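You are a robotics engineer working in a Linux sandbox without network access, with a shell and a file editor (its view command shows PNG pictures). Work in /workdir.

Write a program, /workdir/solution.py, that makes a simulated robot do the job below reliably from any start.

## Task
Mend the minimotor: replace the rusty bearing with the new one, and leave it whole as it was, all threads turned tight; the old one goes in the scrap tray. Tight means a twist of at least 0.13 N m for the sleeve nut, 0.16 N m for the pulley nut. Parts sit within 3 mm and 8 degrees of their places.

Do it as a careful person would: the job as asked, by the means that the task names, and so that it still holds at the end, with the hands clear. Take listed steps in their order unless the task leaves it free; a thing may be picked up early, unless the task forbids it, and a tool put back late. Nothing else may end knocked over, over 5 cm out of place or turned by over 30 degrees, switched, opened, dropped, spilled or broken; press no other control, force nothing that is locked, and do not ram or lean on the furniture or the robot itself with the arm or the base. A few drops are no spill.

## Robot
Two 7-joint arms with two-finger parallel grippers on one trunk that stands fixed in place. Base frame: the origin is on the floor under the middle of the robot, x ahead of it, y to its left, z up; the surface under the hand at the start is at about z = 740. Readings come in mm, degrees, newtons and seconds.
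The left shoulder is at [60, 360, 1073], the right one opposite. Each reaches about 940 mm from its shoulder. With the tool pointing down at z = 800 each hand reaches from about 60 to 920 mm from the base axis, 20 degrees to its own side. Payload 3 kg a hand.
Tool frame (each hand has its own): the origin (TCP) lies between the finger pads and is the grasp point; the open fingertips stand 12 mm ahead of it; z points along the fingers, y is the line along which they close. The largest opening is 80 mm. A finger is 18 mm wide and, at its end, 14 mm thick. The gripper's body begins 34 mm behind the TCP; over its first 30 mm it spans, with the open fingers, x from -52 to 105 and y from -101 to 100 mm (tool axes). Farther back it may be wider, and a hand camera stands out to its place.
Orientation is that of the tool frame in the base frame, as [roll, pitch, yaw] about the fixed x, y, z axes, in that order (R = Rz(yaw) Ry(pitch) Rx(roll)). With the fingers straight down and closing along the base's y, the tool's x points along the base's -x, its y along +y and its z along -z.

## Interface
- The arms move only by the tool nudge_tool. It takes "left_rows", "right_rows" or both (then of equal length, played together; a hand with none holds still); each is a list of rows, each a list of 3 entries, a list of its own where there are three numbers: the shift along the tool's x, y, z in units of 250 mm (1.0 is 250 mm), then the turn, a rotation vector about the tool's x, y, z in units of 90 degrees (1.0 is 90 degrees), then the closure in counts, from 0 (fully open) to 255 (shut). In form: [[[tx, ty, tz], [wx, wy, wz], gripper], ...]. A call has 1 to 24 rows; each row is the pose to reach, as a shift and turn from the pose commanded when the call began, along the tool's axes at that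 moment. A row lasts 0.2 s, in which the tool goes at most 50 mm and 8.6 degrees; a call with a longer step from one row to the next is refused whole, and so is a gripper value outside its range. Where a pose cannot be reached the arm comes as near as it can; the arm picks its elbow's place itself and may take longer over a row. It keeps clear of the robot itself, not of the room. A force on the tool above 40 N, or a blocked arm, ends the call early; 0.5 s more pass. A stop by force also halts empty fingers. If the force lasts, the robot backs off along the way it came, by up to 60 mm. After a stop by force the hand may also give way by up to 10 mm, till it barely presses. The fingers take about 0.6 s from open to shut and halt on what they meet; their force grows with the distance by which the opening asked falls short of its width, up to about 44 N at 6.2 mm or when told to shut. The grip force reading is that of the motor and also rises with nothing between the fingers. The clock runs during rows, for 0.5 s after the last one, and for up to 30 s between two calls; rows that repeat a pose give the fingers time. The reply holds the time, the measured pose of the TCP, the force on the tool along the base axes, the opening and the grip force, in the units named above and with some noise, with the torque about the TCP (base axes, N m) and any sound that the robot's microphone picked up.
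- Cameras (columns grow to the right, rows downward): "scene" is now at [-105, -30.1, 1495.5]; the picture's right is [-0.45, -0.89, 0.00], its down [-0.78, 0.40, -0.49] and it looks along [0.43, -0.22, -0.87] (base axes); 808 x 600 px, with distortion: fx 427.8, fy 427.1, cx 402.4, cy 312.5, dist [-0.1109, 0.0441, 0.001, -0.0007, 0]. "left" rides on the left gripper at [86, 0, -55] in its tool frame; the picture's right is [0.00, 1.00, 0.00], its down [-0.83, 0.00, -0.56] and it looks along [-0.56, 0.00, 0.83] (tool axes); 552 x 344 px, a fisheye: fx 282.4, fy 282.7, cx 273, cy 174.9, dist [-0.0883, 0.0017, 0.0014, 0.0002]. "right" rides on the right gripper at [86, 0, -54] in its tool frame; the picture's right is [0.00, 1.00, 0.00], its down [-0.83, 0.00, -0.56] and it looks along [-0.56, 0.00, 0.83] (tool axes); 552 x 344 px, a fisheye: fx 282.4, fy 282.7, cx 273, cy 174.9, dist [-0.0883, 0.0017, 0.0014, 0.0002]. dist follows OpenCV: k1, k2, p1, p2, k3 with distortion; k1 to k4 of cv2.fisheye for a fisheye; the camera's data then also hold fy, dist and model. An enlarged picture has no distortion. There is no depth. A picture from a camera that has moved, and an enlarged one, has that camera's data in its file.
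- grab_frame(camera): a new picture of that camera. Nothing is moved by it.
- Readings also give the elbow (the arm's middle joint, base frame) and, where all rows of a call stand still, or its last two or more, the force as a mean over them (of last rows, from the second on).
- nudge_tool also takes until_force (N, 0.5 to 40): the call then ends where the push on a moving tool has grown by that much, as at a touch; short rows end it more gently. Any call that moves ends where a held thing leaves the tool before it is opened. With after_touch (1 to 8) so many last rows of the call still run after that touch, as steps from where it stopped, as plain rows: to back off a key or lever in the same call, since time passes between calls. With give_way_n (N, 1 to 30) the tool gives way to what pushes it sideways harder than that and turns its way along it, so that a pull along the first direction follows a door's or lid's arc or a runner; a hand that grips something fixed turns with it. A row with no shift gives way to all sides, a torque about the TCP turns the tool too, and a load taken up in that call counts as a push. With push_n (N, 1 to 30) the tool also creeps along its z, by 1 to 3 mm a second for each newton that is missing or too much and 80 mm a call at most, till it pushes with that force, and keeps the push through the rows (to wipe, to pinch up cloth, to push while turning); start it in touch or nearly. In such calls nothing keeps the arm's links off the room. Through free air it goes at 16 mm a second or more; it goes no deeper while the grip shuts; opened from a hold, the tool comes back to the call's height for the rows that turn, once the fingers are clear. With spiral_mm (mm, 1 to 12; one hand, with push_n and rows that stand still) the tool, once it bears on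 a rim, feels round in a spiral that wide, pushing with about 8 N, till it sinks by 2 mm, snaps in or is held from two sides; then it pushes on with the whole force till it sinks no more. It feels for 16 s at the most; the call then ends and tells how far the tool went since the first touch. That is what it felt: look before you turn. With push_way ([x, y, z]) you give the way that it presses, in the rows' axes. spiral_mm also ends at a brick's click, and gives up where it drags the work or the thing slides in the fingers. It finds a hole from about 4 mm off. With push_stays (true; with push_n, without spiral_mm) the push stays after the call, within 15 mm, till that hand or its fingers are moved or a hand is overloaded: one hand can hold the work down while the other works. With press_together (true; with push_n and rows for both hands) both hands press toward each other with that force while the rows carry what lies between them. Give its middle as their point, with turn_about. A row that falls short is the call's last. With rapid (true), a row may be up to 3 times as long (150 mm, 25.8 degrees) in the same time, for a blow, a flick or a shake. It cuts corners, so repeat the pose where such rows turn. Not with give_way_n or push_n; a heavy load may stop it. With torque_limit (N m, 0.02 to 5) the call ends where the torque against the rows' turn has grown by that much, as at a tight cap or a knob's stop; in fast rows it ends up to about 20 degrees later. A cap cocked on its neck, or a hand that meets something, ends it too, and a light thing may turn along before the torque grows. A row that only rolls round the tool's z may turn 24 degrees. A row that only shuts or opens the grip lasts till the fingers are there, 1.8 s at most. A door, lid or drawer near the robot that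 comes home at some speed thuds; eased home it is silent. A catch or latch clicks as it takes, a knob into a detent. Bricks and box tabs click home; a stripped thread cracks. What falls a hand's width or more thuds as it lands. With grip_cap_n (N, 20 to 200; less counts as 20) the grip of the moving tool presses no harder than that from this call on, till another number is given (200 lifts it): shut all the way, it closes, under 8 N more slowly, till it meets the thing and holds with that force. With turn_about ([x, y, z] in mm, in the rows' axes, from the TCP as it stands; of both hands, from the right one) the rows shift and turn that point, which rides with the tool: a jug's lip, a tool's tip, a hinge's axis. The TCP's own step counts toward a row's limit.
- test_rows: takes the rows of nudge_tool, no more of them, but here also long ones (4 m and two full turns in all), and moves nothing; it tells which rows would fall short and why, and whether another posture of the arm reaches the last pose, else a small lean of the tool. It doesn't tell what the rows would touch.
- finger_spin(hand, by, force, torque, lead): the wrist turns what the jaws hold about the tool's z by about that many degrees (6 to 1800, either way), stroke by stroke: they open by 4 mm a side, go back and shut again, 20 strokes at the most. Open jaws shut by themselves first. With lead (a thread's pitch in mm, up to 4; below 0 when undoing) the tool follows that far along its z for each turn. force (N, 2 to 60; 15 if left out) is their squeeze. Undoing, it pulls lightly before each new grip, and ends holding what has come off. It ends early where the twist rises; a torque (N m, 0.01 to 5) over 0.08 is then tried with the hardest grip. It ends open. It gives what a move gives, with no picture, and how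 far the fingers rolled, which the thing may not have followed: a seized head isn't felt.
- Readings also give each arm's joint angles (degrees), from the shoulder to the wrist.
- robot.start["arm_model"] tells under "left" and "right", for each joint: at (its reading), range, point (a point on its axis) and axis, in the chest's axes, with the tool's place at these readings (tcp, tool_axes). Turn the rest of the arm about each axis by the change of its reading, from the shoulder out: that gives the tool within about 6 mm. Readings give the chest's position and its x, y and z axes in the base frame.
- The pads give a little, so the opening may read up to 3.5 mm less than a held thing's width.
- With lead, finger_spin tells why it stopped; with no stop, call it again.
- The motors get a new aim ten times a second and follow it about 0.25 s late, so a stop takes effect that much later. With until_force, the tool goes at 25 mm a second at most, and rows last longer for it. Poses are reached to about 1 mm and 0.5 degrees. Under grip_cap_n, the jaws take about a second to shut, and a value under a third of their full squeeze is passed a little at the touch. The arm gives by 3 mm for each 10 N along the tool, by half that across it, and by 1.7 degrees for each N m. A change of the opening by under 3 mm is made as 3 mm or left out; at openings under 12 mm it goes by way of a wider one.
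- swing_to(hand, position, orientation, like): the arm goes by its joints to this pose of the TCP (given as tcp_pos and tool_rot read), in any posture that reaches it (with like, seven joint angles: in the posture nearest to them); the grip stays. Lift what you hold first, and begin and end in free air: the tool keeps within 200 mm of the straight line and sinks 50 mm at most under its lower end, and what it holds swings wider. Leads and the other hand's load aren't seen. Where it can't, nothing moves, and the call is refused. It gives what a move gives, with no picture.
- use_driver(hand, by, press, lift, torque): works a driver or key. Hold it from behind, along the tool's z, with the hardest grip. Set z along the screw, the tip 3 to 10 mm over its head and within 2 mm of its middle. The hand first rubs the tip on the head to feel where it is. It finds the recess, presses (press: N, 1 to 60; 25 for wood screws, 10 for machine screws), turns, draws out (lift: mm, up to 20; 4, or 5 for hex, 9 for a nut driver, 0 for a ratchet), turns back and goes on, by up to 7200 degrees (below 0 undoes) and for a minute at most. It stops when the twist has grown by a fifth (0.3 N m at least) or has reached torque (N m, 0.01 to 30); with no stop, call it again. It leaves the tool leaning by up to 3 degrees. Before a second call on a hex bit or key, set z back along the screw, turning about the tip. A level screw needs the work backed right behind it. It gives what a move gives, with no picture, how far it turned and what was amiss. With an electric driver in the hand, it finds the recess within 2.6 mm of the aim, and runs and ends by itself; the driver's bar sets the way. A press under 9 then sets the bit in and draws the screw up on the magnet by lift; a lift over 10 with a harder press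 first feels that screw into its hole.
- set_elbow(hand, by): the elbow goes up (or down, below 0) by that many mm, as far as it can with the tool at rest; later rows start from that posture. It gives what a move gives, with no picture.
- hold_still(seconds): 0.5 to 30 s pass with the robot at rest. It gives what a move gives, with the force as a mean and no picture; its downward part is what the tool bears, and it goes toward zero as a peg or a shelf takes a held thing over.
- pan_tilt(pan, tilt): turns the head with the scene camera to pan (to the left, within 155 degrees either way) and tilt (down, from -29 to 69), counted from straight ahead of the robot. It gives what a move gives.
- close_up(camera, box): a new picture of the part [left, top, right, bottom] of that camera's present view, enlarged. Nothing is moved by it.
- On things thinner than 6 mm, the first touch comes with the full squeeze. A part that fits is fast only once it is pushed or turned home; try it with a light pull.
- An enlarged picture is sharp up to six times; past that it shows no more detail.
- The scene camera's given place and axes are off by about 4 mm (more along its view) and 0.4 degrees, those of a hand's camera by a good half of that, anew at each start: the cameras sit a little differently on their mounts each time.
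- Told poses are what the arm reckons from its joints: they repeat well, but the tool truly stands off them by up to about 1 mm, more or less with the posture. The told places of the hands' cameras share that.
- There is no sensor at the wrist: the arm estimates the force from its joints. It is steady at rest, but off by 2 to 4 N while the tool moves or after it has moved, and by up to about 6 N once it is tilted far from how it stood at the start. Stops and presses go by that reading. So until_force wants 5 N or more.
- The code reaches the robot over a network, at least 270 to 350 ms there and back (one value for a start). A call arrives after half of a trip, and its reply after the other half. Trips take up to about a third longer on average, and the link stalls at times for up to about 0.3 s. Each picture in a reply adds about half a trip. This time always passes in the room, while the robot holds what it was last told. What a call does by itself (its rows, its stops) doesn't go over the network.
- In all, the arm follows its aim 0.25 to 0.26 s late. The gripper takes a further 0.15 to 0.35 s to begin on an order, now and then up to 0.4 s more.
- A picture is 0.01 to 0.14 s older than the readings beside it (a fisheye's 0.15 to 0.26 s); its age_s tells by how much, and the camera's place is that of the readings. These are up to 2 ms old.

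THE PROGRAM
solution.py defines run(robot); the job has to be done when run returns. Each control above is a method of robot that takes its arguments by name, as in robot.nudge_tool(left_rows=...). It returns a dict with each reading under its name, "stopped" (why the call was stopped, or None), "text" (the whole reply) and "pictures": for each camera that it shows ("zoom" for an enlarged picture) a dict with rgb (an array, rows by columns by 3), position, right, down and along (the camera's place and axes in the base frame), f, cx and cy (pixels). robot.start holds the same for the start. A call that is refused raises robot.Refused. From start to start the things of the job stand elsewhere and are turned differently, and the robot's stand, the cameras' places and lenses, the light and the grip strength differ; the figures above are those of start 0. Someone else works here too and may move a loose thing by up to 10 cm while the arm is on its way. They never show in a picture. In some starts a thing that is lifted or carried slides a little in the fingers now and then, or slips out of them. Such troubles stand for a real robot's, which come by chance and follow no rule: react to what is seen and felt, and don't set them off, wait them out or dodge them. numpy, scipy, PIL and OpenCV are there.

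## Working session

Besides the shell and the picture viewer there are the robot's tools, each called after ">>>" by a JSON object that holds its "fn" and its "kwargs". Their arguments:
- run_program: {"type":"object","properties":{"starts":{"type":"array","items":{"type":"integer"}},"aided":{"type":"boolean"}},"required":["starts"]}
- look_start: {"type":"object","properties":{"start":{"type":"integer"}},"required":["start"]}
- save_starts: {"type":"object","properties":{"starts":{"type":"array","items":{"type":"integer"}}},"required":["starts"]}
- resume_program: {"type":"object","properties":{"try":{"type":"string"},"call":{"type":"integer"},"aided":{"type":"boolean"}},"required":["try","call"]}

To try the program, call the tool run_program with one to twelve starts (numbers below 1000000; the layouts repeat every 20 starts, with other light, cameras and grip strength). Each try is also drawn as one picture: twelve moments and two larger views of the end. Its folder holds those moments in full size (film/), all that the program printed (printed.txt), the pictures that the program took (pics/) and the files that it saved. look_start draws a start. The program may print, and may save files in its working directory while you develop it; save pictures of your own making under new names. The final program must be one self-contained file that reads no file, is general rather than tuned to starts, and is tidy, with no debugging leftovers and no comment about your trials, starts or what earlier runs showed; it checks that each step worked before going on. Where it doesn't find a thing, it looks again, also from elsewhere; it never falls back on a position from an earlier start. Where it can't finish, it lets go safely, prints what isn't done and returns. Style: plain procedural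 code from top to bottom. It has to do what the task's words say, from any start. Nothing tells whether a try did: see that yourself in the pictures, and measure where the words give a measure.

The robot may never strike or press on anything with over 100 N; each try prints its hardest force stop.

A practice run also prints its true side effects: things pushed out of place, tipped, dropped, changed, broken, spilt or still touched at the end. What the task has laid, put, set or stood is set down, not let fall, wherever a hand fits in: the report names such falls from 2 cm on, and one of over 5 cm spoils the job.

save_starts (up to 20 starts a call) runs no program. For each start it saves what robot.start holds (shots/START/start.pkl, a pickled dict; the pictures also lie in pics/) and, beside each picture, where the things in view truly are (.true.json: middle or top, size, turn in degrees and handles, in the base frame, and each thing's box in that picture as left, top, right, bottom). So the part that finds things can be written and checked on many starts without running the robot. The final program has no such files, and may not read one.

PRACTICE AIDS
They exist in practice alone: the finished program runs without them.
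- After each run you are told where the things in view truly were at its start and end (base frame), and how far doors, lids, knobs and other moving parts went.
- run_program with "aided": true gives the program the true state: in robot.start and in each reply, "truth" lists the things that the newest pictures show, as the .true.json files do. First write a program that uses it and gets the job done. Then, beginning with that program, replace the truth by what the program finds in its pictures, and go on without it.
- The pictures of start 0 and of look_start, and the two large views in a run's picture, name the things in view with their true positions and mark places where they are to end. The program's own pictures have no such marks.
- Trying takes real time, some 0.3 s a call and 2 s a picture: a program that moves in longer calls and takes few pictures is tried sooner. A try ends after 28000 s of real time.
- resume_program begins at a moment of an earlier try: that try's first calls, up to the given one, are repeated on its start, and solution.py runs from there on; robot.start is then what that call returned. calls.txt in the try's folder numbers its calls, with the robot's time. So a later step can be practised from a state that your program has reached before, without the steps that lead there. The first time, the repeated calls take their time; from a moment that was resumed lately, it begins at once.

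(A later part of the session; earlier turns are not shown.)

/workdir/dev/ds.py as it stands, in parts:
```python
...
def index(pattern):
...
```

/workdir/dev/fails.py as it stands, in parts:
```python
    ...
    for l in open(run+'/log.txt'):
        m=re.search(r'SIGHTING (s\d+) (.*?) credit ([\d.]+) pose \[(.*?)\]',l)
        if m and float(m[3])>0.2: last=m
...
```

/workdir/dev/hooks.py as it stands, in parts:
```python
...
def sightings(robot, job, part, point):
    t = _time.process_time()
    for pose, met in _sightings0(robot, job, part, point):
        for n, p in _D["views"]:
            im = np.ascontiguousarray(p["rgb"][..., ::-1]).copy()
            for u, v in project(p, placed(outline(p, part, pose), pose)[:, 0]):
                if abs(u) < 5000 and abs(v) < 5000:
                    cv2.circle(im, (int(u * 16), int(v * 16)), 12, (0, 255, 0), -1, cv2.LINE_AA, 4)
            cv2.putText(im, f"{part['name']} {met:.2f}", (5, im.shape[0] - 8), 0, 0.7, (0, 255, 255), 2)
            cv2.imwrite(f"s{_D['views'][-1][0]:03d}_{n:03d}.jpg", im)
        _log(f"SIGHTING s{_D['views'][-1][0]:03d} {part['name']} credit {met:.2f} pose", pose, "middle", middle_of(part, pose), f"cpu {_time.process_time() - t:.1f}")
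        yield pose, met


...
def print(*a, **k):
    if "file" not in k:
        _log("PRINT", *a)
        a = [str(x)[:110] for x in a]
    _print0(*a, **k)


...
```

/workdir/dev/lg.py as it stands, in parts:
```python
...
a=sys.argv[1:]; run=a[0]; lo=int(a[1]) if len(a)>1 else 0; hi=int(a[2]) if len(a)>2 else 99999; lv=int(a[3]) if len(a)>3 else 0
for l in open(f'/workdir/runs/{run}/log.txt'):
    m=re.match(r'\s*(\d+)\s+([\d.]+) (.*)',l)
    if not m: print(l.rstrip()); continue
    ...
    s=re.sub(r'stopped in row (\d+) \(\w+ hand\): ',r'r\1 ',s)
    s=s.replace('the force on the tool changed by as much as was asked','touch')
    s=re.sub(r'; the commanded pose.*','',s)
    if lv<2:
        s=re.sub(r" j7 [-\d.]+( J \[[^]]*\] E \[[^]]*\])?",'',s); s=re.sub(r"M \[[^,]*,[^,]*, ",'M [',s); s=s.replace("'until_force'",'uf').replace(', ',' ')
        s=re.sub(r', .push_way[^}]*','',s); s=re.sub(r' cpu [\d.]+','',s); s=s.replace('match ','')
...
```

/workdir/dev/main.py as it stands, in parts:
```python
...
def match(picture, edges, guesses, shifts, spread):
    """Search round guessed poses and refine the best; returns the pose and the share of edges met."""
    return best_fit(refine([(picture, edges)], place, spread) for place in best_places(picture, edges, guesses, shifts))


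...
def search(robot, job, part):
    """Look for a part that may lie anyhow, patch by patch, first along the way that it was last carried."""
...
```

>>> {"fn": "run_program", "kwargs": {"starts": [11,12,13,15,16,17,18,20], "aided": true}}

```text
start 11: the program ran to its end; ended at 1603 s after 957 calls; force stops 0; side effects: none; picture: runs/031_start11/film.png
truly, at the start (base frame, mm): end shield middle [455.0, 95.0, 871.0], turned -90.0 degrees; drive pulley middle [455.0, 95.0, 911.0], turned -90.0 degrees; new bearing middle [490.0, -10.0, 763.0], turned -172.0 degrees; sleeve nut middle [455.0, 140.0, 885.0], turned -90.0 degrees; sleeve nut middle [455.0, 50.0, 885.0], turned -90.0 degrees; pulley nut middle [455.0, 95.0, 931.0], turned -90.0 degrees; rebuild scrap top [404.0, -118.0, 761.0], turned 121.0 degrees; minimotor leaflet middle [722.0, -2.0, 873.0], turned -90.0 degrees; minimotor body middle [467.0, 95.0, 846.0], turned -90.0 degrees
truly, at the end (base frame, mm): end shield middle [455.0, 96.0, 871.0], turned -90.0 degrees; shaft collar middle [480.0, 337.0, 763.0], turned -90.0 degrees; drive pulley middle [418.0, 375.0, 769.0], turned -90.0 degrees; sleeve nut middle [407.0, 179.0, 766.0], turned 105.0 degrees; sleeve nut middle [455.0, 51.0, 889.0], turned 43.0 degrees; pulley nut middle [449.0, 166.0, 764.0], turned 145.0 degrees; rusty bearing middle [403.0, -116.0, 767.0], turned -93.0 degrees; rebuild scrap top [404.0, -118.0, 761.0], turned 121.0 degrees; minimotor body middle [467.0, 96.0, 846.0], turned -90.0 degrees; bearing kit board middle [445.0, 95.0, 763.0], turned -90.0 degrees; scrap tray middle [404.0, -118.0, 768.0], turned 121.0 degrees; minimotor leaflet middle [722.0, -2.0, 873.0], turned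 -90.0 degrees; shop towel middle [696.0, -432.0, 756.0], its own corners [[722.0, -454.0, 741.0], [756.0, -365.0, 772.0], [716.0, -325.0, 741.0], [597.0, -539.0, 741.0]], 27% lying open
FAIL pulley nut the hand doesn't get at the pulley nut
FAIL left sleeve nut there is no room for the hand at the left sleeve nut
DEV LIMIT
calls 958 clock 1602.9

start 12: the program ran to its end; ended at 1601 s after 908 calls; force stops 0; side effects: rebuild shield is still touched; picture: runs/031_start12/film.png
truly, at the start (base frame, mm): end shield middle [455.0, 45.0, 871.0], turned -90.0 degrees; drive pulley middle [455.0, 45.0, 911.0], turned -90.0 degrees; new bearing middle [501.0, -59.0, 763.0], turned -12.0 degrees; sleeve nut middle [455.0, 90.0, 885.0], turned -90.0 degrees; sleeve nut middle [455.0, 0.0, 885.0], turned -90.0 degrees; pulley nut middle [455.0, 45.0, 931.0], turned -90.0 degrees; rebuild scrap top [450.0, -210.0, 761.0], turned -90.0 degrees; minimotor body middle [467.0, 45.0, 846.0], turned -90.0 degrees; scrap tray middle [450.0, -210.0, 768.0], turned -90.0 degrees; minimotor leaflet middle [758.0, -30.0, 873.0], turned -84.0 degrees; bearing kit board middle [445.0, 45.0, 763.0], turned -90.0 degrees
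truly, at the end (base frame, mm): end shield middle [454.0, 46.0, 942.0], turned -89.0 degrees; shaft collar middle [480.0, 287.0, 763.0], turned -90.0 degrees; drive pulley middle [419.0, 326.0, 769.0], turned -89.0 degrees; new bearing middle [454.0, 45.0, 871.0], turned -11.0 degrees; sleeve nut middle [425.0, 251.0, 773.0], turned -105.0 degrees; sleeve nut middle [420.0, 191.0, 773.0], turned 163.0 degrees; pulley nut middle [554.0, 295.0, 764.0], turned -168.0 degrees; rusty bearing middle [448.0, -210.0, 767.0], turned -120.0 degrees; rebuild scrap top [450.0, -209.0, 761.0], turned -90.0 degrees; minimotor body middle [466.0, 46.0, 846.0], turned -89.0 degrees; bearing kit board middle [445.0, 46.0, 763.0], turned -90.0 degrees; scrap tray middle [450.0, -209.0, 768.0], turned -90.0 degrees; minimotor leaflet middle [758.0, -30.0, 873.0], turned -84.0 degrees
DEV LIMIT
calls 909 clock 1600.7

start 13: the program ran to its end; ended at 1603 s after 1016 calls; force stops 0; side effects: rebuild worn is still touched; picture: runs/031_start13/film.png
truly, at the start (base frame, mm): end shield middle [455.0, 195.0, 871.0], turned -90.0 degrees; drive pulley middle [455.0, 195.0, 911.0], turned -90.0 degrees; new bearing middle [528.0, 94.0, 763.0], turned -155.0 degrees; sleeve nut middle [455.0, 240.0, 885.0], turned -90.0 degrees; sleeve nut middle [455.0, 150.0, 885.0], turned -90.0 degrees; pulley nut middle [455.0, 195.0, 931.0], turned -90.0 degrees; rebuild scrap top [450.0, -60.0, 761.0], turned -90.0 degrees; minimotor body middle [467.0, 195.0, 846.0], turned -90.0 degrees; scrap tray middle [450.0, -60.0, 768.0], turned -90.0 degrees; minimotor leaflet middle [751.0, 8.0, 873.0], turned -97.0 degrees; bearing kit board middle [445.0, 195.0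, 763.0], turned -90.0 degrees
truly, at the end (base frame, mm): end shield middle [509.0, 345.0, 773.0], turned -90.0 degrees; drive pulley middle [420.0, 476.0, 769.0], turned -91.0 degrees; new bearing middle [528.0, 94.0, 763.0], turned -155.0 degrees; sleeve nut middle [437.0, 335.0, 767.0], turned 9.0 degrees; sleeve nut middle [421.0, 340.0, 773.0], turned 36.0 degrees; pulley nut middle [555.0, 444.0, 764.0], turned 162.0 degrees; rusty bearing middle [456.0, -64.0, 950.0], turned -106.0 degrees; rebuild scrap top [450.0, -60.0, 761.0], turned -90.0 degrees; scrap tray middle [450.0, -60.0, 768.0], turned -90.0 degrees; minimotor body middle [467.0, 195.0, 846.0], turned -90.0 degrees; minimotor leaflet middle [751.0, 8.0, 873.0], turned -97.0 degrees; bearing kit board middle [445.0, 195.0, 763.0], turned -90.0 degrees; crumpled work shirt middle [679.0, 682.0, 786.0], its own corners (two of the hem, then the upper outer ends) [[636.0, 583.0, 742.0], [655.0, 615.0, 741.0], [719.0, 585.0, 771.0], [705.0, 586.0, 744.0]], the middle of its top edge [700.0, 740.0, 819.0], 13% lying open; shop towel middle [696.0, -333.0, 756.0], its own corners [[722.0, -354.0, 741.0], [756.0, -266.0, 772.0], [716.0, -225.0, 741.0], [597.0, -439.0, 741.0]], 27% lying open
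FAIL collar there is no room for the hand at the collar
FAIL left sleeve nut the left sleeve nut isn't to be found
DEV LIMIT
calls 1017 clock 1602.8

start 15: the program ran to its end; ended at 981 s after 538 calls; force stops 0; side effects: rebuild worn was dropped, not set down; picture: runs/031_start15/film.png
truly, at the start (base frame, mm): end shield middle [455.0, 45.0, 871.0], turned -90.0 degrees; drive pulley middle [455.0, 45.0, 911.0], turned -90.0 degrees; new bearing middle [441.0, -111.0, 763.0], turned 141.0 degrees; sleeve nut middle [455.0, 90.0, 885.0], turned -90.0 degrees; sleeve nut middle [455.0, 0.0, 885.0], turned -90.0 degrees; pulley nut middle [455.0, 45.0, 931.0], turned -90.0 degrees; rebuild scrap top [450.0, -210.0, 761.0], turned -90.0 degrees; minimotor leaflet middle [730.0, -145.0, 873.0], turned -85.0 degrees; scrap tray middle [450.0, -210.0, 768.0], turned -90.0 degrees
truly, at the end (base frame, mm): end shield middle [510.0, 195.0, 773.0], turned -90.0 degrees; shaft collar middle [480.0, 286.0, 763.0], turned -90.0 degrees; drive pulley middle [420.0, 325.0, 769.0], turned -91.0 degrees; new bearing middle [442.0, -112.0, 763.0], turned 138.0 degrees; sleeve nut middle [424.0, 250.0, 773.0], turned 15.0 degrees; sleeve nut middle [420.0, 190.0, 773.0], turned 50.0 degrees; pulley nut middle [556.0, 295.0, 764.0], turned 121.0 degrees; rusty bearing middle [442.0, -88.0, 772.0], turned -83.0 degrees; rebuild scrap top [450.0, -210.0, 761.0], turned -90.0 degrees; scrap tray middle [450.0, -210.0, 768.0], turned -90.0 degrees; minimotor body middle [467.0, 45.0, 846.0], turned -90.0 degrees; crumpled work shirt middle [679.0, 532.0, 786.0], its own corners (two of the hem, then the upper outer ends) [[636.0, 434.0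, 742.0], [654.0, 465.0, 741.0], [718.0, 435.0, 771.0], [704.0, 436.0, 744.0]], the middle of its top edge [700.0, 590.0, 819.0], 13% lying open; minimotor leaflet middle [730.0, -145.0, 873.0], turned -85.0 degrees; bearing kit board middle [445.0, 45.0, 763.0], turned -90.0 degrees; shop towel middle [696.0, -482.0, 756.0], its own corners [[722.0, -504.0, 741.0], [756.0, -415.0, 772.0], [716.0, -375.0, 741.0], [597.0, -589.0, 741.0]], 27% lying open
FAIL rusty bearing the right hand was stopped on its way
FAIL new bearing the right hand was stopped on its way
Stopped: the right hand was stopped on its way. Not done: look at the new bearing, put bac
The right hand stays where it is: the right hand was stopped on its way
calls 538 clock 981.0

start 16: the program ran to its end; ended at 323 s after 161 calls; force stops 0; side effects: none; picture: runs/031_start16/film.png
truly, at the start (base frame, mm): end shield middle [455.0, 95.0, 871.0], turned -90.0 degrees; drive pulley middle [455.0, 95.0, 911.0], turned -90.0 degrees; new bearing middle [469.0, -20.0, 763.0], turned -136.0 degrees; sleeve nut middle [455.0, 140.0, 885.0], turned -90.0 degrees; sleeve nut middle [455.0, 50.0, 885.0], turned -90.0 degrees; pulley nut middle [455.0, 95.0, 931.0], turned -90.0 degrees; rebuild scrap top [450.0, -160.0, 761.0], turned -90.0 degrees; scrap tray middle [450.0, -160.0, 768.0], turned -90.0 degrees; minimotor leaflet middle [717.0, -24.0, 873.0], turned -87.0 degrees; minimotor body middle [467.0, 95.0, 846.0], turned -90.0 degrees
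truly, at the end (base frame, mm): end shield middle [455.0, 96.0, 871.0], turned -90.0 degrees; shaft collar middle [455.0, 96.0, 893.0], turned -90.0 degrees; drive pulley middle [429.0, 202.0, 769.0], turned -91.0 degrees; new bearing middle [469.0, -20.0, 763.0], turned -136.0 degrees; sleeve nut middle [455.0, 141.0, 885.0], turned -90.0 degrees; sleeve nut middle [455.0, 51.0, 885.0], turned -90.0 degrees; pulley nut middle [555.0, 346.0, 764.0], turned 136.0 degrees; rebuild scrap top [450.0, -160.0, 761.0], turned -90.0 degrees; crumpled work shirt middle [678.0, 582.0, 786.0], its own corners (two of the hem, then the upper outer ends) [[636.0, 484.0, 742.0], [654.0, 515.0, 741.0], [718.0, 485.0, 771.0], [704.0, 486.0, 744.0]], the middle of its top edge [700.0, 640.0, 819.0], 13% lying open; scrap tray middle [450.0, -160.0, 768.0], turned -90.0 degrees
FAIL pulley the left hand doesn't reach [485. 255. 987.]
Stopped: the left hand doesn't reach [485. 255. 987.]. Not done: take off the pulley, take
calls 161 clock 322.4

start 17: the program ran to its end; ended at 1600 s after 884 calls; force stops 0; side effects: none; picture: runs/031_start17/film.png
truly, at the start (base frame, mm): end shield middle [455.0, 95.0, 871.0], turned -90.0 degrees; drive pulley middle [455.0, 95.0, 911.0], turned -90.0 degrees; new bearing middle [364.0, -48.0, 763.0], turned -64.0 degrees; sleeve nut middle [455.0, 140.0, 885.0], turned -90.0 degrees; sleeve nut middle [455.0, 50.0, 885.0], turned -90.0 degrees; pulley nut middle [455.0, 95.0, 931.0], turned -90.0 degrees; rebuild scrap top [450.0, -160.0, 761.0], turned -90.0 degrees
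truly, at the end (base frame, mm): end shield middle [455.0, 94.0, 871.0], turned -90.0 degrees; shaft collar middle [455.0, 94.0, 893.0], turned -89.0 degrees; drive pulley middle [419.0, 374.0, 769.0], turned -90.0 degrees; new bearing middle [455.0, 94.0, 871.0], turned 87.0 degrees; sleeve nut middle [455.0, 139.0, 885.0], turned -11.0 degrees; sleeve nut middle [455.0, 49.0, 885.0], turned -58.0 degrees; pulley nut middle [554.0, 345.0, 764.0], turned 135.0 degrees; rusty bearing middle [453.0, -158.0, 767.0], turned -117.0 degrees; rebuild scrap top [451.0, -160.0, 761.0], turned -90.0 degrees; minimotor body middle [467.0, 94.0, 846.0], turned -90.0 degrees; bearing kit board middle [445.0, 95.0, 763.0], turned -90.0 degrees; crumpled work shirt middle [678.0, 582.0, 786.0], its own corners (two of the hem, then the upper outer ends) [[636.0, 484.0, 742.0], [654.0, 515.0, 741.0], [718.0, 485.0, 771.0], [704.0, 486.0, 744.0]], the middle of its top edge [700.0, 640.0, 819.0], 13% lying open; scrap tray middle [451.0, -160.0, 768.0], turned -90.0 degrees
DEV LIMIT
calls 885 clock 1600.2

start 18: the program ran to its end; ended at 1601 s after 838 calls; force stops 0; side effects: rebuild pulley is still touched; picture: runs/031_start18/film.png
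truly, at the start (base frame, mm): end shield middle [505.0, -5.0, 871.0], turned -90.0 degrees; drive pulley middle [505.0, -5.0, 911.0], turned -90.0 degrees; new bearing middle [504.0, -167.0, 763.0], turned -168.0 degrees; sleeve nut middle [505.0, 40.0, 885.0], turned -90.0 degrees; sleeve nut middle [505.0, -50.0, 885.0], turned -90.0 degrees; pulley nut middle [505.0, -5.0, 931.0], turned -90.0 degrees; rebuild scrap top [500.0, -260.0, 761.0], turned -90.0 degrees; minimotor body middle [517.0, -5.0, 846.0], turned -90.0 degrees
truly, at the end (base frame, mm): end shield middle [506.0, -4.0, 871.0], turned -89.0 degrees; shaft collar middle [506.0, -5.0, 893.0], turned -75.0 degrees; drive pulley middle [470.0, 277.0, 775.0], turned -90.0 degrees; new bearing middle [506.0, -5.0, 871.0], turned 163.0 degrees; sleeve nut middle [506.0, 40.0, 885.0], turned 128.0 degrees; sleeve nut middle [506.0, -50.0, 885.0], turned -138.0 degrees; pulley nut middle [606.0, 244.0, 764.0], turned -24.0 degrees; rusty bearing middle [500.0, -252.0, 767.0], turned -165.0 degrees; rebuild scrap top [501.0, -260.0, 761.0], turned -90.0 degrees; minimotor body middle [518.0, -5.0, 846.0], turned -90.0 degrees; bearing kit board middle [496.0, -5.0, 763.0], turned -90.0 degrees; crumpled work shirt middle [729.0, 482.0, 786.0], its own corners (two of the hem, then the upper outer ends) [[686.0, 383.0, 742.0], [705.0, 415.0, 741.0], [769.0, 385.0, 771.0], [755.0, 386.0, 744.0]], the middle of its top edge [750.0, 540.0, 819.0], 13% lying open; scrap tray middle [501.0, -260.0, 768.0], turned -90.0 degrees
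DEV LIMIT
calls 839 clock 1601.1

start 20: the program ran to its end; ended at 1267 s after 718 calls; force stops 0; side effects: none; picture: runs/031_start20/film.png
truly, at the start (base frame, mm): end shield middle [455.0, -5.0, 871.0], turned -90.0 degrees; drive pulley middle [455.0, -5.0, 911.0], turned -90.0 degrees; new bearing middle [338.0, -190.0, 763.0], turned 171.0 degrees; sleeve nut middle [455.0, 40.0, 885.0], turned -90.0 degrees; sleeve nut middle [455.0, -50.0, 885.0], turned -90.0 degrees; pulley nut middle [455.0, -5.0, 931.0], turned -90.0 degrees; rebuild scrap top [450.0, -260.0, 761.0], turned -90.0 degrees
truly, at the end (base frame, mm): end shield middle [510.0, 144.0, 773.0], turned -90.0 degrees; shaft collar middle [480.0, 237.0, 763.0], turned 79.0 degrees; drive pulley middle [420.0, 275.0, 769.0], turned -89.0 degrees; new bearing middle [455.0, -4.0, 871.0], turned 176.0 degrees; sleeve nut middle [423.0, 200.0, 773.0], turned 45.0 degrees; sleeve nut middle [419.0, 139.0, 773.0], turned -179.0 degrees; pulley nut middle [555.0, 245.0, 764.0], turned 136.0 degrees; rusty bearing middle [452.0, -260.0, 767.0], turned -166.0 degrees; rebuild scrap top [450.0, -260.0, 761.0], turned -90.0 degrees; crumpled work shirt middle [679.0, 482.0, 786.0], its own corners (two of the hem, then the upper outer ends) [[636.0, 384.0, 742.0], [654.0, 415.0, 741.0], [718.0, 385.0, 771.0], [704.0, 386.0, 744.0]], the middle of its top edge [700.0, 540.0, 819.0], 13% lying open; scrap tray middle [450.0, -260.0, 768.0], turned -90.0 degrees
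FAIL new bearing the new bearing doesn't snap home
Stopped: the new bearing doesn't snap home. Not done: press on the new bearing, look at th
calls 718 clock 1266.6
```

```bash
cd /workdir; cat > dev/story.py <<'EOF'
# story.py RUN from to : the recovery in few words
import sys,re
run,lo,hi=sys.argv[1],int(sys.argv[2]),int(sys.argv[3]); out=[]; B=None
for l in open(f'/workdir/runs/{run}/log.txt'):
    m=re.match(r'\s*(\d+)\s+([\d.]+) (.*)',l)
    if not m: continue
    n,s=int(m[1]),re.sub(r'\s+',' ',m[3].strip())
    if s.startswith('lens'): B=[float(x) for x in re.search(r'motor \[(.*?)\]',s)[1].split()][:3]
    if not lo<=n<=hi: continue
    def rel(t,k=3):
        v=[float(x) for x in t.split()]; return ','.join(f'{x-(B[i] if i<3 else 0):.0f}' for i,x in enumerate(v))
    if s.startswith('FORCED'): out.append(f'\n{n} DROP '+re.sub(r'\.\d*','',s[12:]))
    elif s.startswith('SIGHTING'):
        m=re.search(r'(s\d+) .* credit ([\d.]+) pose \[(.*?)\] middle \[(.*?)\]',s)
        if float(m[2])>0.2: out.append(f'{m[1]} {m[2]} @{rel(m[4])} t{float(m[3].split()[4]):.0f}/{float(m[3].split()[5]):.0f}')
    elif s.startswith('< choose_grip'):
        m=re.search(r'\[(.*?)\],([\d.]+)',s); out.append(f'{n} grip {rel(m[1])} w{float(m[2]):.0f}' if m else f'{n} NOROOM')
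    elif s.startswith('> set_down'): out.append(f'{n} down '+rel(re.search(r'\[(.*?)\]',s)[1]))
    elif s.startswith('< set_down False') or s.startswith('< seat') or s.startswith('< sight None') : out.append(s[2:])
    elif re.match(r'> (drag_out|unscrew|screw_on|press_home)',s): out.append(s.split()[1])
    elif s.startswith('PRINT') and 'slipped' in s: out.append('slip')
    elif s.startswith('PRINT') or s.startswith('OUTCOME'): out.append(f'{n} '+s[:90])
    elif 'STOP' in s and 'as much as was asked' not in s and 'torque' not in s: out.append(f'{n} '+s[s.index('STOP'):][:90])
    elif s.startswith('match') and re.search(r'(sight|measure_grip) met 0.[0-3]',s): out.append(' '.join(s.split()[1:5]))
print(' | '.join(out))
EOF
grep -c FORCED runs/031_*/log.txt | tr '\n' ' '; echo; for s in 11 13 15 16 20; do grep "OUTCOME FAIL" runs/031_start$s/log.txt | while read l; do a=$(echo "$l" | sed -E 's/.*from call ([0-9]+).*/\1/'); b=$(echo $l | awk '{print $1}'); echo "=== $s"; python3 dev/story.py 031_start$s $a $b | cut -c1-1300; done; done
```

```text
runs/031_start11/log.txt:6 runs/031_start12/log.txt:4 runs/031_start13/log.txt:4 runs/031_start15/log.txt:6 runs/031_start16/log.txt:2 runs/031_start17/log.txt:9 runs/031_start18/log.txt:9 runs/031_start20/log.txt:7 
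=== 11
40 grip 0,0,182,30,0 w27 | unscrew | 
64 DROP pulley nut at [-11 70 165 ] | slip | s021 0.63 @-11,71,7 t0/0 | 74 NOROOM | drag_out | s023 0.53 @-10,71,7 t0/0 | 90 NOROOM | drag_out | s025 0.41 @-9,72,7 t0/0 | 106 NOROOM | drag_out | s027 0.52 @-7,71,7 t0/0 | 122 NOROOM | drag_out | s029 0.41 @-6,71,7 t0/0 | 137 NOROOM | drag_out | s031 0.52 @-6,70,7 t0/0 | 153 NOROOM | drag_out | 161 OUTCOME FAIL pulley nut from call 40 the hand doesn't get at the pulley nut
=== 11
249 OUTCOME ok collar 65s | 249 grip -0,45,148,-30,0 w19 | unscrew | 274 down -30,205,35,-30,0 | 276 STOP stopped in row 6 (left hand): the held thing left the tool; the commanded pose is now | slip | s056 0.27 @46,44,21 t87/136 | s060 0.22 @16,-52,146 t0/0 | 641 NOROOM | drag_out | 641 OUTCOME FAIL left sleeve nut from call 249 there is no room for the hand at the left sleev
=== 13
166 OUTCOME ok pulley 111s | 166 grip 0,0,148,-90,0 w23 | 
179 DROP collar at [ 58 50 167] | slip | s036 0.56 @74,66,6 t0/0 | 189 NOROOM | drag_out | 192 OUTCOME FAIL collar from call 166 there is no room for the hand at the collar
=== 13
193 grip 0,45,148,-30,0 w19 | unscrew | 217 down -30,205,36,-30,0 | 
219 DROP left sleeve nut at [-29 205 147] | slip | s039 0.36 @-29,204,16 t0/0 | 230 grip -29,204,36,-30,0 w19 | m040 sight met 0.01 | s071 0.25 @49,44,95 t0/0 | 568 grip 49,44,115,45,0 w19 | m134 sight met 0.10 | 936 OUTCOME FAIL left sleeve nut from call 193 the left sleeve nut isn't to be found
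=== 15
430 grip -1,-1,125,-60,42 w39 | 
442 DROP rusty bearing at [ -11 -136 203] | slip | s074 0.28 @-15,-134,15 t30/91 | s081 0.24 @66,-0,103 t71/-0 | 525 STOP stopped in row 4 (right hand): the arm was blocked; the commanded pose is now the mea | 525 OUTCOME FAIL rusty bearing from call 430 the right hand was stopped on its way
=== 15
534 STOP stopped in row 3 (right hand): the arm was blocked (forearm on something outside); th | 534 OUTCOME FAIL new bearing from call 526 the right hand was stopped on its way
=== 16
96 OUTCOME ok pulley nut 138s | 96 grip 0,0,170,0,0 w28 | 
109 DROP pulley at [-72 51 178 ] | slip | s027 0.45 @-79,58,26 t37/140 | 121 grip -77,56,23,-44,-24 w55 | 127 PRINT the fingers met something at the pulley; trying again | s030 0.44 @-79,58,26 t37/140 | 137 grip -87,64,39,-44,-37 w28 | 149 down 29,160,28,-44,0 | 153 OUTCOME FAIL pulley from call 96 the left hand doesn't reach [485. 255. 987.] | 153 PRINT Stopped: the left hand doesn't reach [485. 255. 987.]. Not done: take off the pulley
=== 20
652 OUTCOME ok rusty bearing 93s | s132 0.56 @-117,-186,6 t0/0 | 671 grip -117,-186,17,-75,42 w39 | 
683 DROP new bearing at [-41 -74 167] | slip | s135 0.56 @-38,-120,6 t0/0 | 694 grip -38,-120,17,-60,42 w39 | seat | press_home | 713 OUTCOME FAIL new bearing from call 652 the new bearing doesn't snap home | 713 PRINT Stopped: the new bearing doesn't snap home. Not done: press on the new bearing, look
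```

```bash
cd /workdir; f(){ awk -v a=$2 -v b=$3 '$1>=a && $1<=b' runs/031_start$1/log.txt | grep -E "\. [lr] |text" | sed -E "s/ +/ /g; s/ M \[[^]]*\]//; s/ j7 [-0-9.]+//; s/, / /g; s/stopped in row//; s/the force on the tool changed by as much as was asked/touch/; s/; the commanded pose.*//; s/'until_force'/uf/" | cut -c1-${4:-150}; echo; }; f 11 76 84; f 16 149 153 300; f 20 703 713 170;  f 15 523 526 250; f 15 533 535 300
```

```text
 77 177.7 . l 1r [423.6 239.1 987.1] [180.0 -6.0 104.8] F [-0.6 0.6 0.3] w 0.0 g 26.8 J [14 -20 7 153 -3 51 -53] E [27 358 1398] 
 78 179.9 . l 7r [444.1 173.0 987.3] [-179.7 38.1 105.5] F [0.4 -0.1 1.8] w 0.0 g 27.6 J [39 -20 -18 158 57 29 -102] E [50 401 1397] 
 79 182.1 . l 7r [444.6 173.4 804.0] [-179.8 38.1 105.3] F [1.7 -1.4 1.0] w 0.0 g 27.1 J [44 16 -21 148 105 36 -150] E [197 271 1356] 
 80 185.8 . l 18r {uf: 6} [443.7 173.3 786.3] [-179.8 38.0 105.3] F [1.0 0.4 1.3] w 0.0 g 26.6 J [43 19 -21 147 108 37 -153] E [209 260 1346] STOP  15
 81 189.8 . l 15r {uf: 25} [443.9 208.2 785.1] [179.6 38.1 104.4] F [1.7 -1.2 1.6] w 0.0 g 27.4 J [40 19 -23 149 104 39 -156] E [214 272 1347] 
 82 191.4 . l 4r [443.7 208.7 819.8] [-179.9 38.1 104.8] F [0.3 0.3 1.2] w 0.0 g 27.9 J [41 12 -24 151 98 36 -149] E [186 296 1368] 
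 84 193.7 . l 6r [443.9 208.3 986.8] [-180.0 37.7 104.8] F [2.0 -1.0 1.1] w 0.0 g 27.3 J [34 -22 -19 159 52 32 -104] E [38 408 1395] 

 150 292.7 . l 10r [370.1 159.9 987.1] [-179.8 36.5 136.3] F [-2.7 -0.1 -2.6] w 27.6 g 41.0 J [79 -28 -31 160 116 -17 -120] E [85 455 1384] 
 151 294.4 . l 9r [423.5 204.9 985.9] [-179.9 19.7 136.2] F [-1.2 0.1 -2.6] w 27.6 g 41.1 J [102 -16 -75 133 163 -33 -186] E [152 407 1383] 
 151 294.4 text: left hand out of reach approached as far as the arm can: row 4 (row 4: joint 5 6 at its end (1 is at the shoulder); short by 5.0 mm and 1.0 degrees)
 152 295.5 . l 5r [424.2 205.7 985.4] [-179.9 19.7 136.2] F [-2.3 1.5 -1.0] w 27.6 g 40.7 J [102 -16 -75 133 163 -33 -186] E [152 408 1383] 
 152 295.5 text: left hand out of reach approached as far as the arm can: row 1 (row 1: joint 5 6 at its end (1 is at the shoulder); short by 19.0 mm and 5.0 degrees)
 153 296.5 . l 5r [424.8 206.4 984.2] [179.7 19.3 136.0] F [-2.1 1.6 -2.0] w 27.6 g 41.3 J [103 -15 -76 133 163 -33 -186] E [153 405 1383] 
 153 296.5 text: left hand out of reach approached as far as the arm can: row 1 (row 1: joint 5 6 at its end (1 is at the shoulder); short by 19.0 mm and 5.0 degrees)

 703 1233.0 . r 3r {uf: 15} [415.7 -122.1 788.0] [-179.8 -42.1 120.0] F [2.0 -0.8 1.9] w 38.6 g 42.7 J [-22 29 42 142 44 33 38] E [274 -385 1318] 
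 704 1235.9 . r 10r [415.7 -121.9 961.2] [-179.8 -42.1 120.0] F [-0.1 0.5 0.0] w 38.6 g 43.0 J [-28 -6 47 144 53 64 44] E [107 -317 1393] 
 705 1238.3 . r 8r [455.7 -3.5 969.2] [179.9 -41.8 119.8] F [-0.3 -0.8 2.0] w 38.6 g 42.9 J [-22 12 54 130 44 50 62] E [189 -339 1372] 
 707 1240.5 . r 4r [454.6 -3.5 919.7] [180.0 -41.9 119.8] F [1.4 -1.9 1.4] w 38.6 g 42.5 J [-18 20 52 131 41 43 60] E [227 -347 1353] 
 709 1242.5 . r 3r [454.6 -3.7 907.1] [179.8 -42.4 120.0] F [1.6 -0.2 2.0] w 38.6 g 42.7 J [-18 22 51 131 41 41 59] E [237 -349 1347] 
 710 1246.3 . r 16r {uf: 6} [454.2 -3.5 881.9] [179.8 -42.4 120.0] F [0.2 -2.0 3.5] w 38.6 g 43.3 J [-16 26 49 131 40 38 57] E [255 -350 1335] STOP  15 (right hand): touc
 711 1249.2 . r 24r {uf: 26} [454.0 -3.4 881.8] [-179.7 -42.5 119.7] F [-1.2 -1.4 4.6] w 38.6 g 42.4 J [-16 26 49 131 40 38 58] E [256 -350 1334] STOP  10 (right hand): t
 712 1252.7 . r 24r {uf: 31} [454.2 -3.8 880.4] [-180.0 -42.4 120.1] F [0.3 -0.7 3.7] w 38.6 g 43.5 J [-15 26 49 131 40 38 57] E [257 -349 1334] STOP  13 (right hand): to
 713 1257.0 . r 24r {uf: 36} [454.4 -3.7 874.9] [180.0 -42.4 120.4] F [-0.6 -1.5 4.6] w 38.9 g 43.4 J [-15 27 48 130 39 38 57] E [261 -349 1331] STOP  17 (right hand): to

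 525 964.2 . r 6r [456.0 -244.7 988.6] [180.0 -5.9 -89.1] F [-1.7 1.4 -1.1] w 79.8 g 0.1 J [-87 48 110 144 -53 72 -33] E [148 -573 1304] STOP  4 (right hand): the arm was blocked
 526 965.4 . r 2r [455.9 -243.8 986.5] [180.0 -6.0 -89.0] F [-1.3 1.7 -0.3] w 79.8 g 0.0 J [-87 48 110 144 -54 72 -33] E [149 -572 1304] 

 534 975.4 . r 5r [365.0 -288.9 988.0] [-179.5 -26.5 -93.8] F [-1.8 1.6 -1.6] w 79.8 g 0.0 J [-94 50 124 155 -55 91 -21] E [113 -578 1310] STOP  3 (right hand): the arm was blocked (forearm on something outside)
 535 976.6 . r 2r [365.5 -288.9 987.8] [-180.0 -26.6 -93.5] F [-2.1 1.6 -1.2] w 79.8 g 0.1 J [-94 50 123 155 -55 91 -21] E [115 -577 1311] 
```

```bash
cd /workdir; ls dev; wc -l dev/main.py
```

```text
ba.py
build.py
cal0.pkl
cal1.pkl
cal4.pkl
cal6.pkl
dropview.py
ds.py
fails.py
fake.py
hooks.py
ik.py
lg.py
lib0.py
log.sh
main.py
main_v1.py
main_v2.py
mont.py
prof.py
story.py
summ.py
sv.py
sv1.py
u.py
vis.py
x_drop.py
x_trust.py
1390 dev/main.py
```

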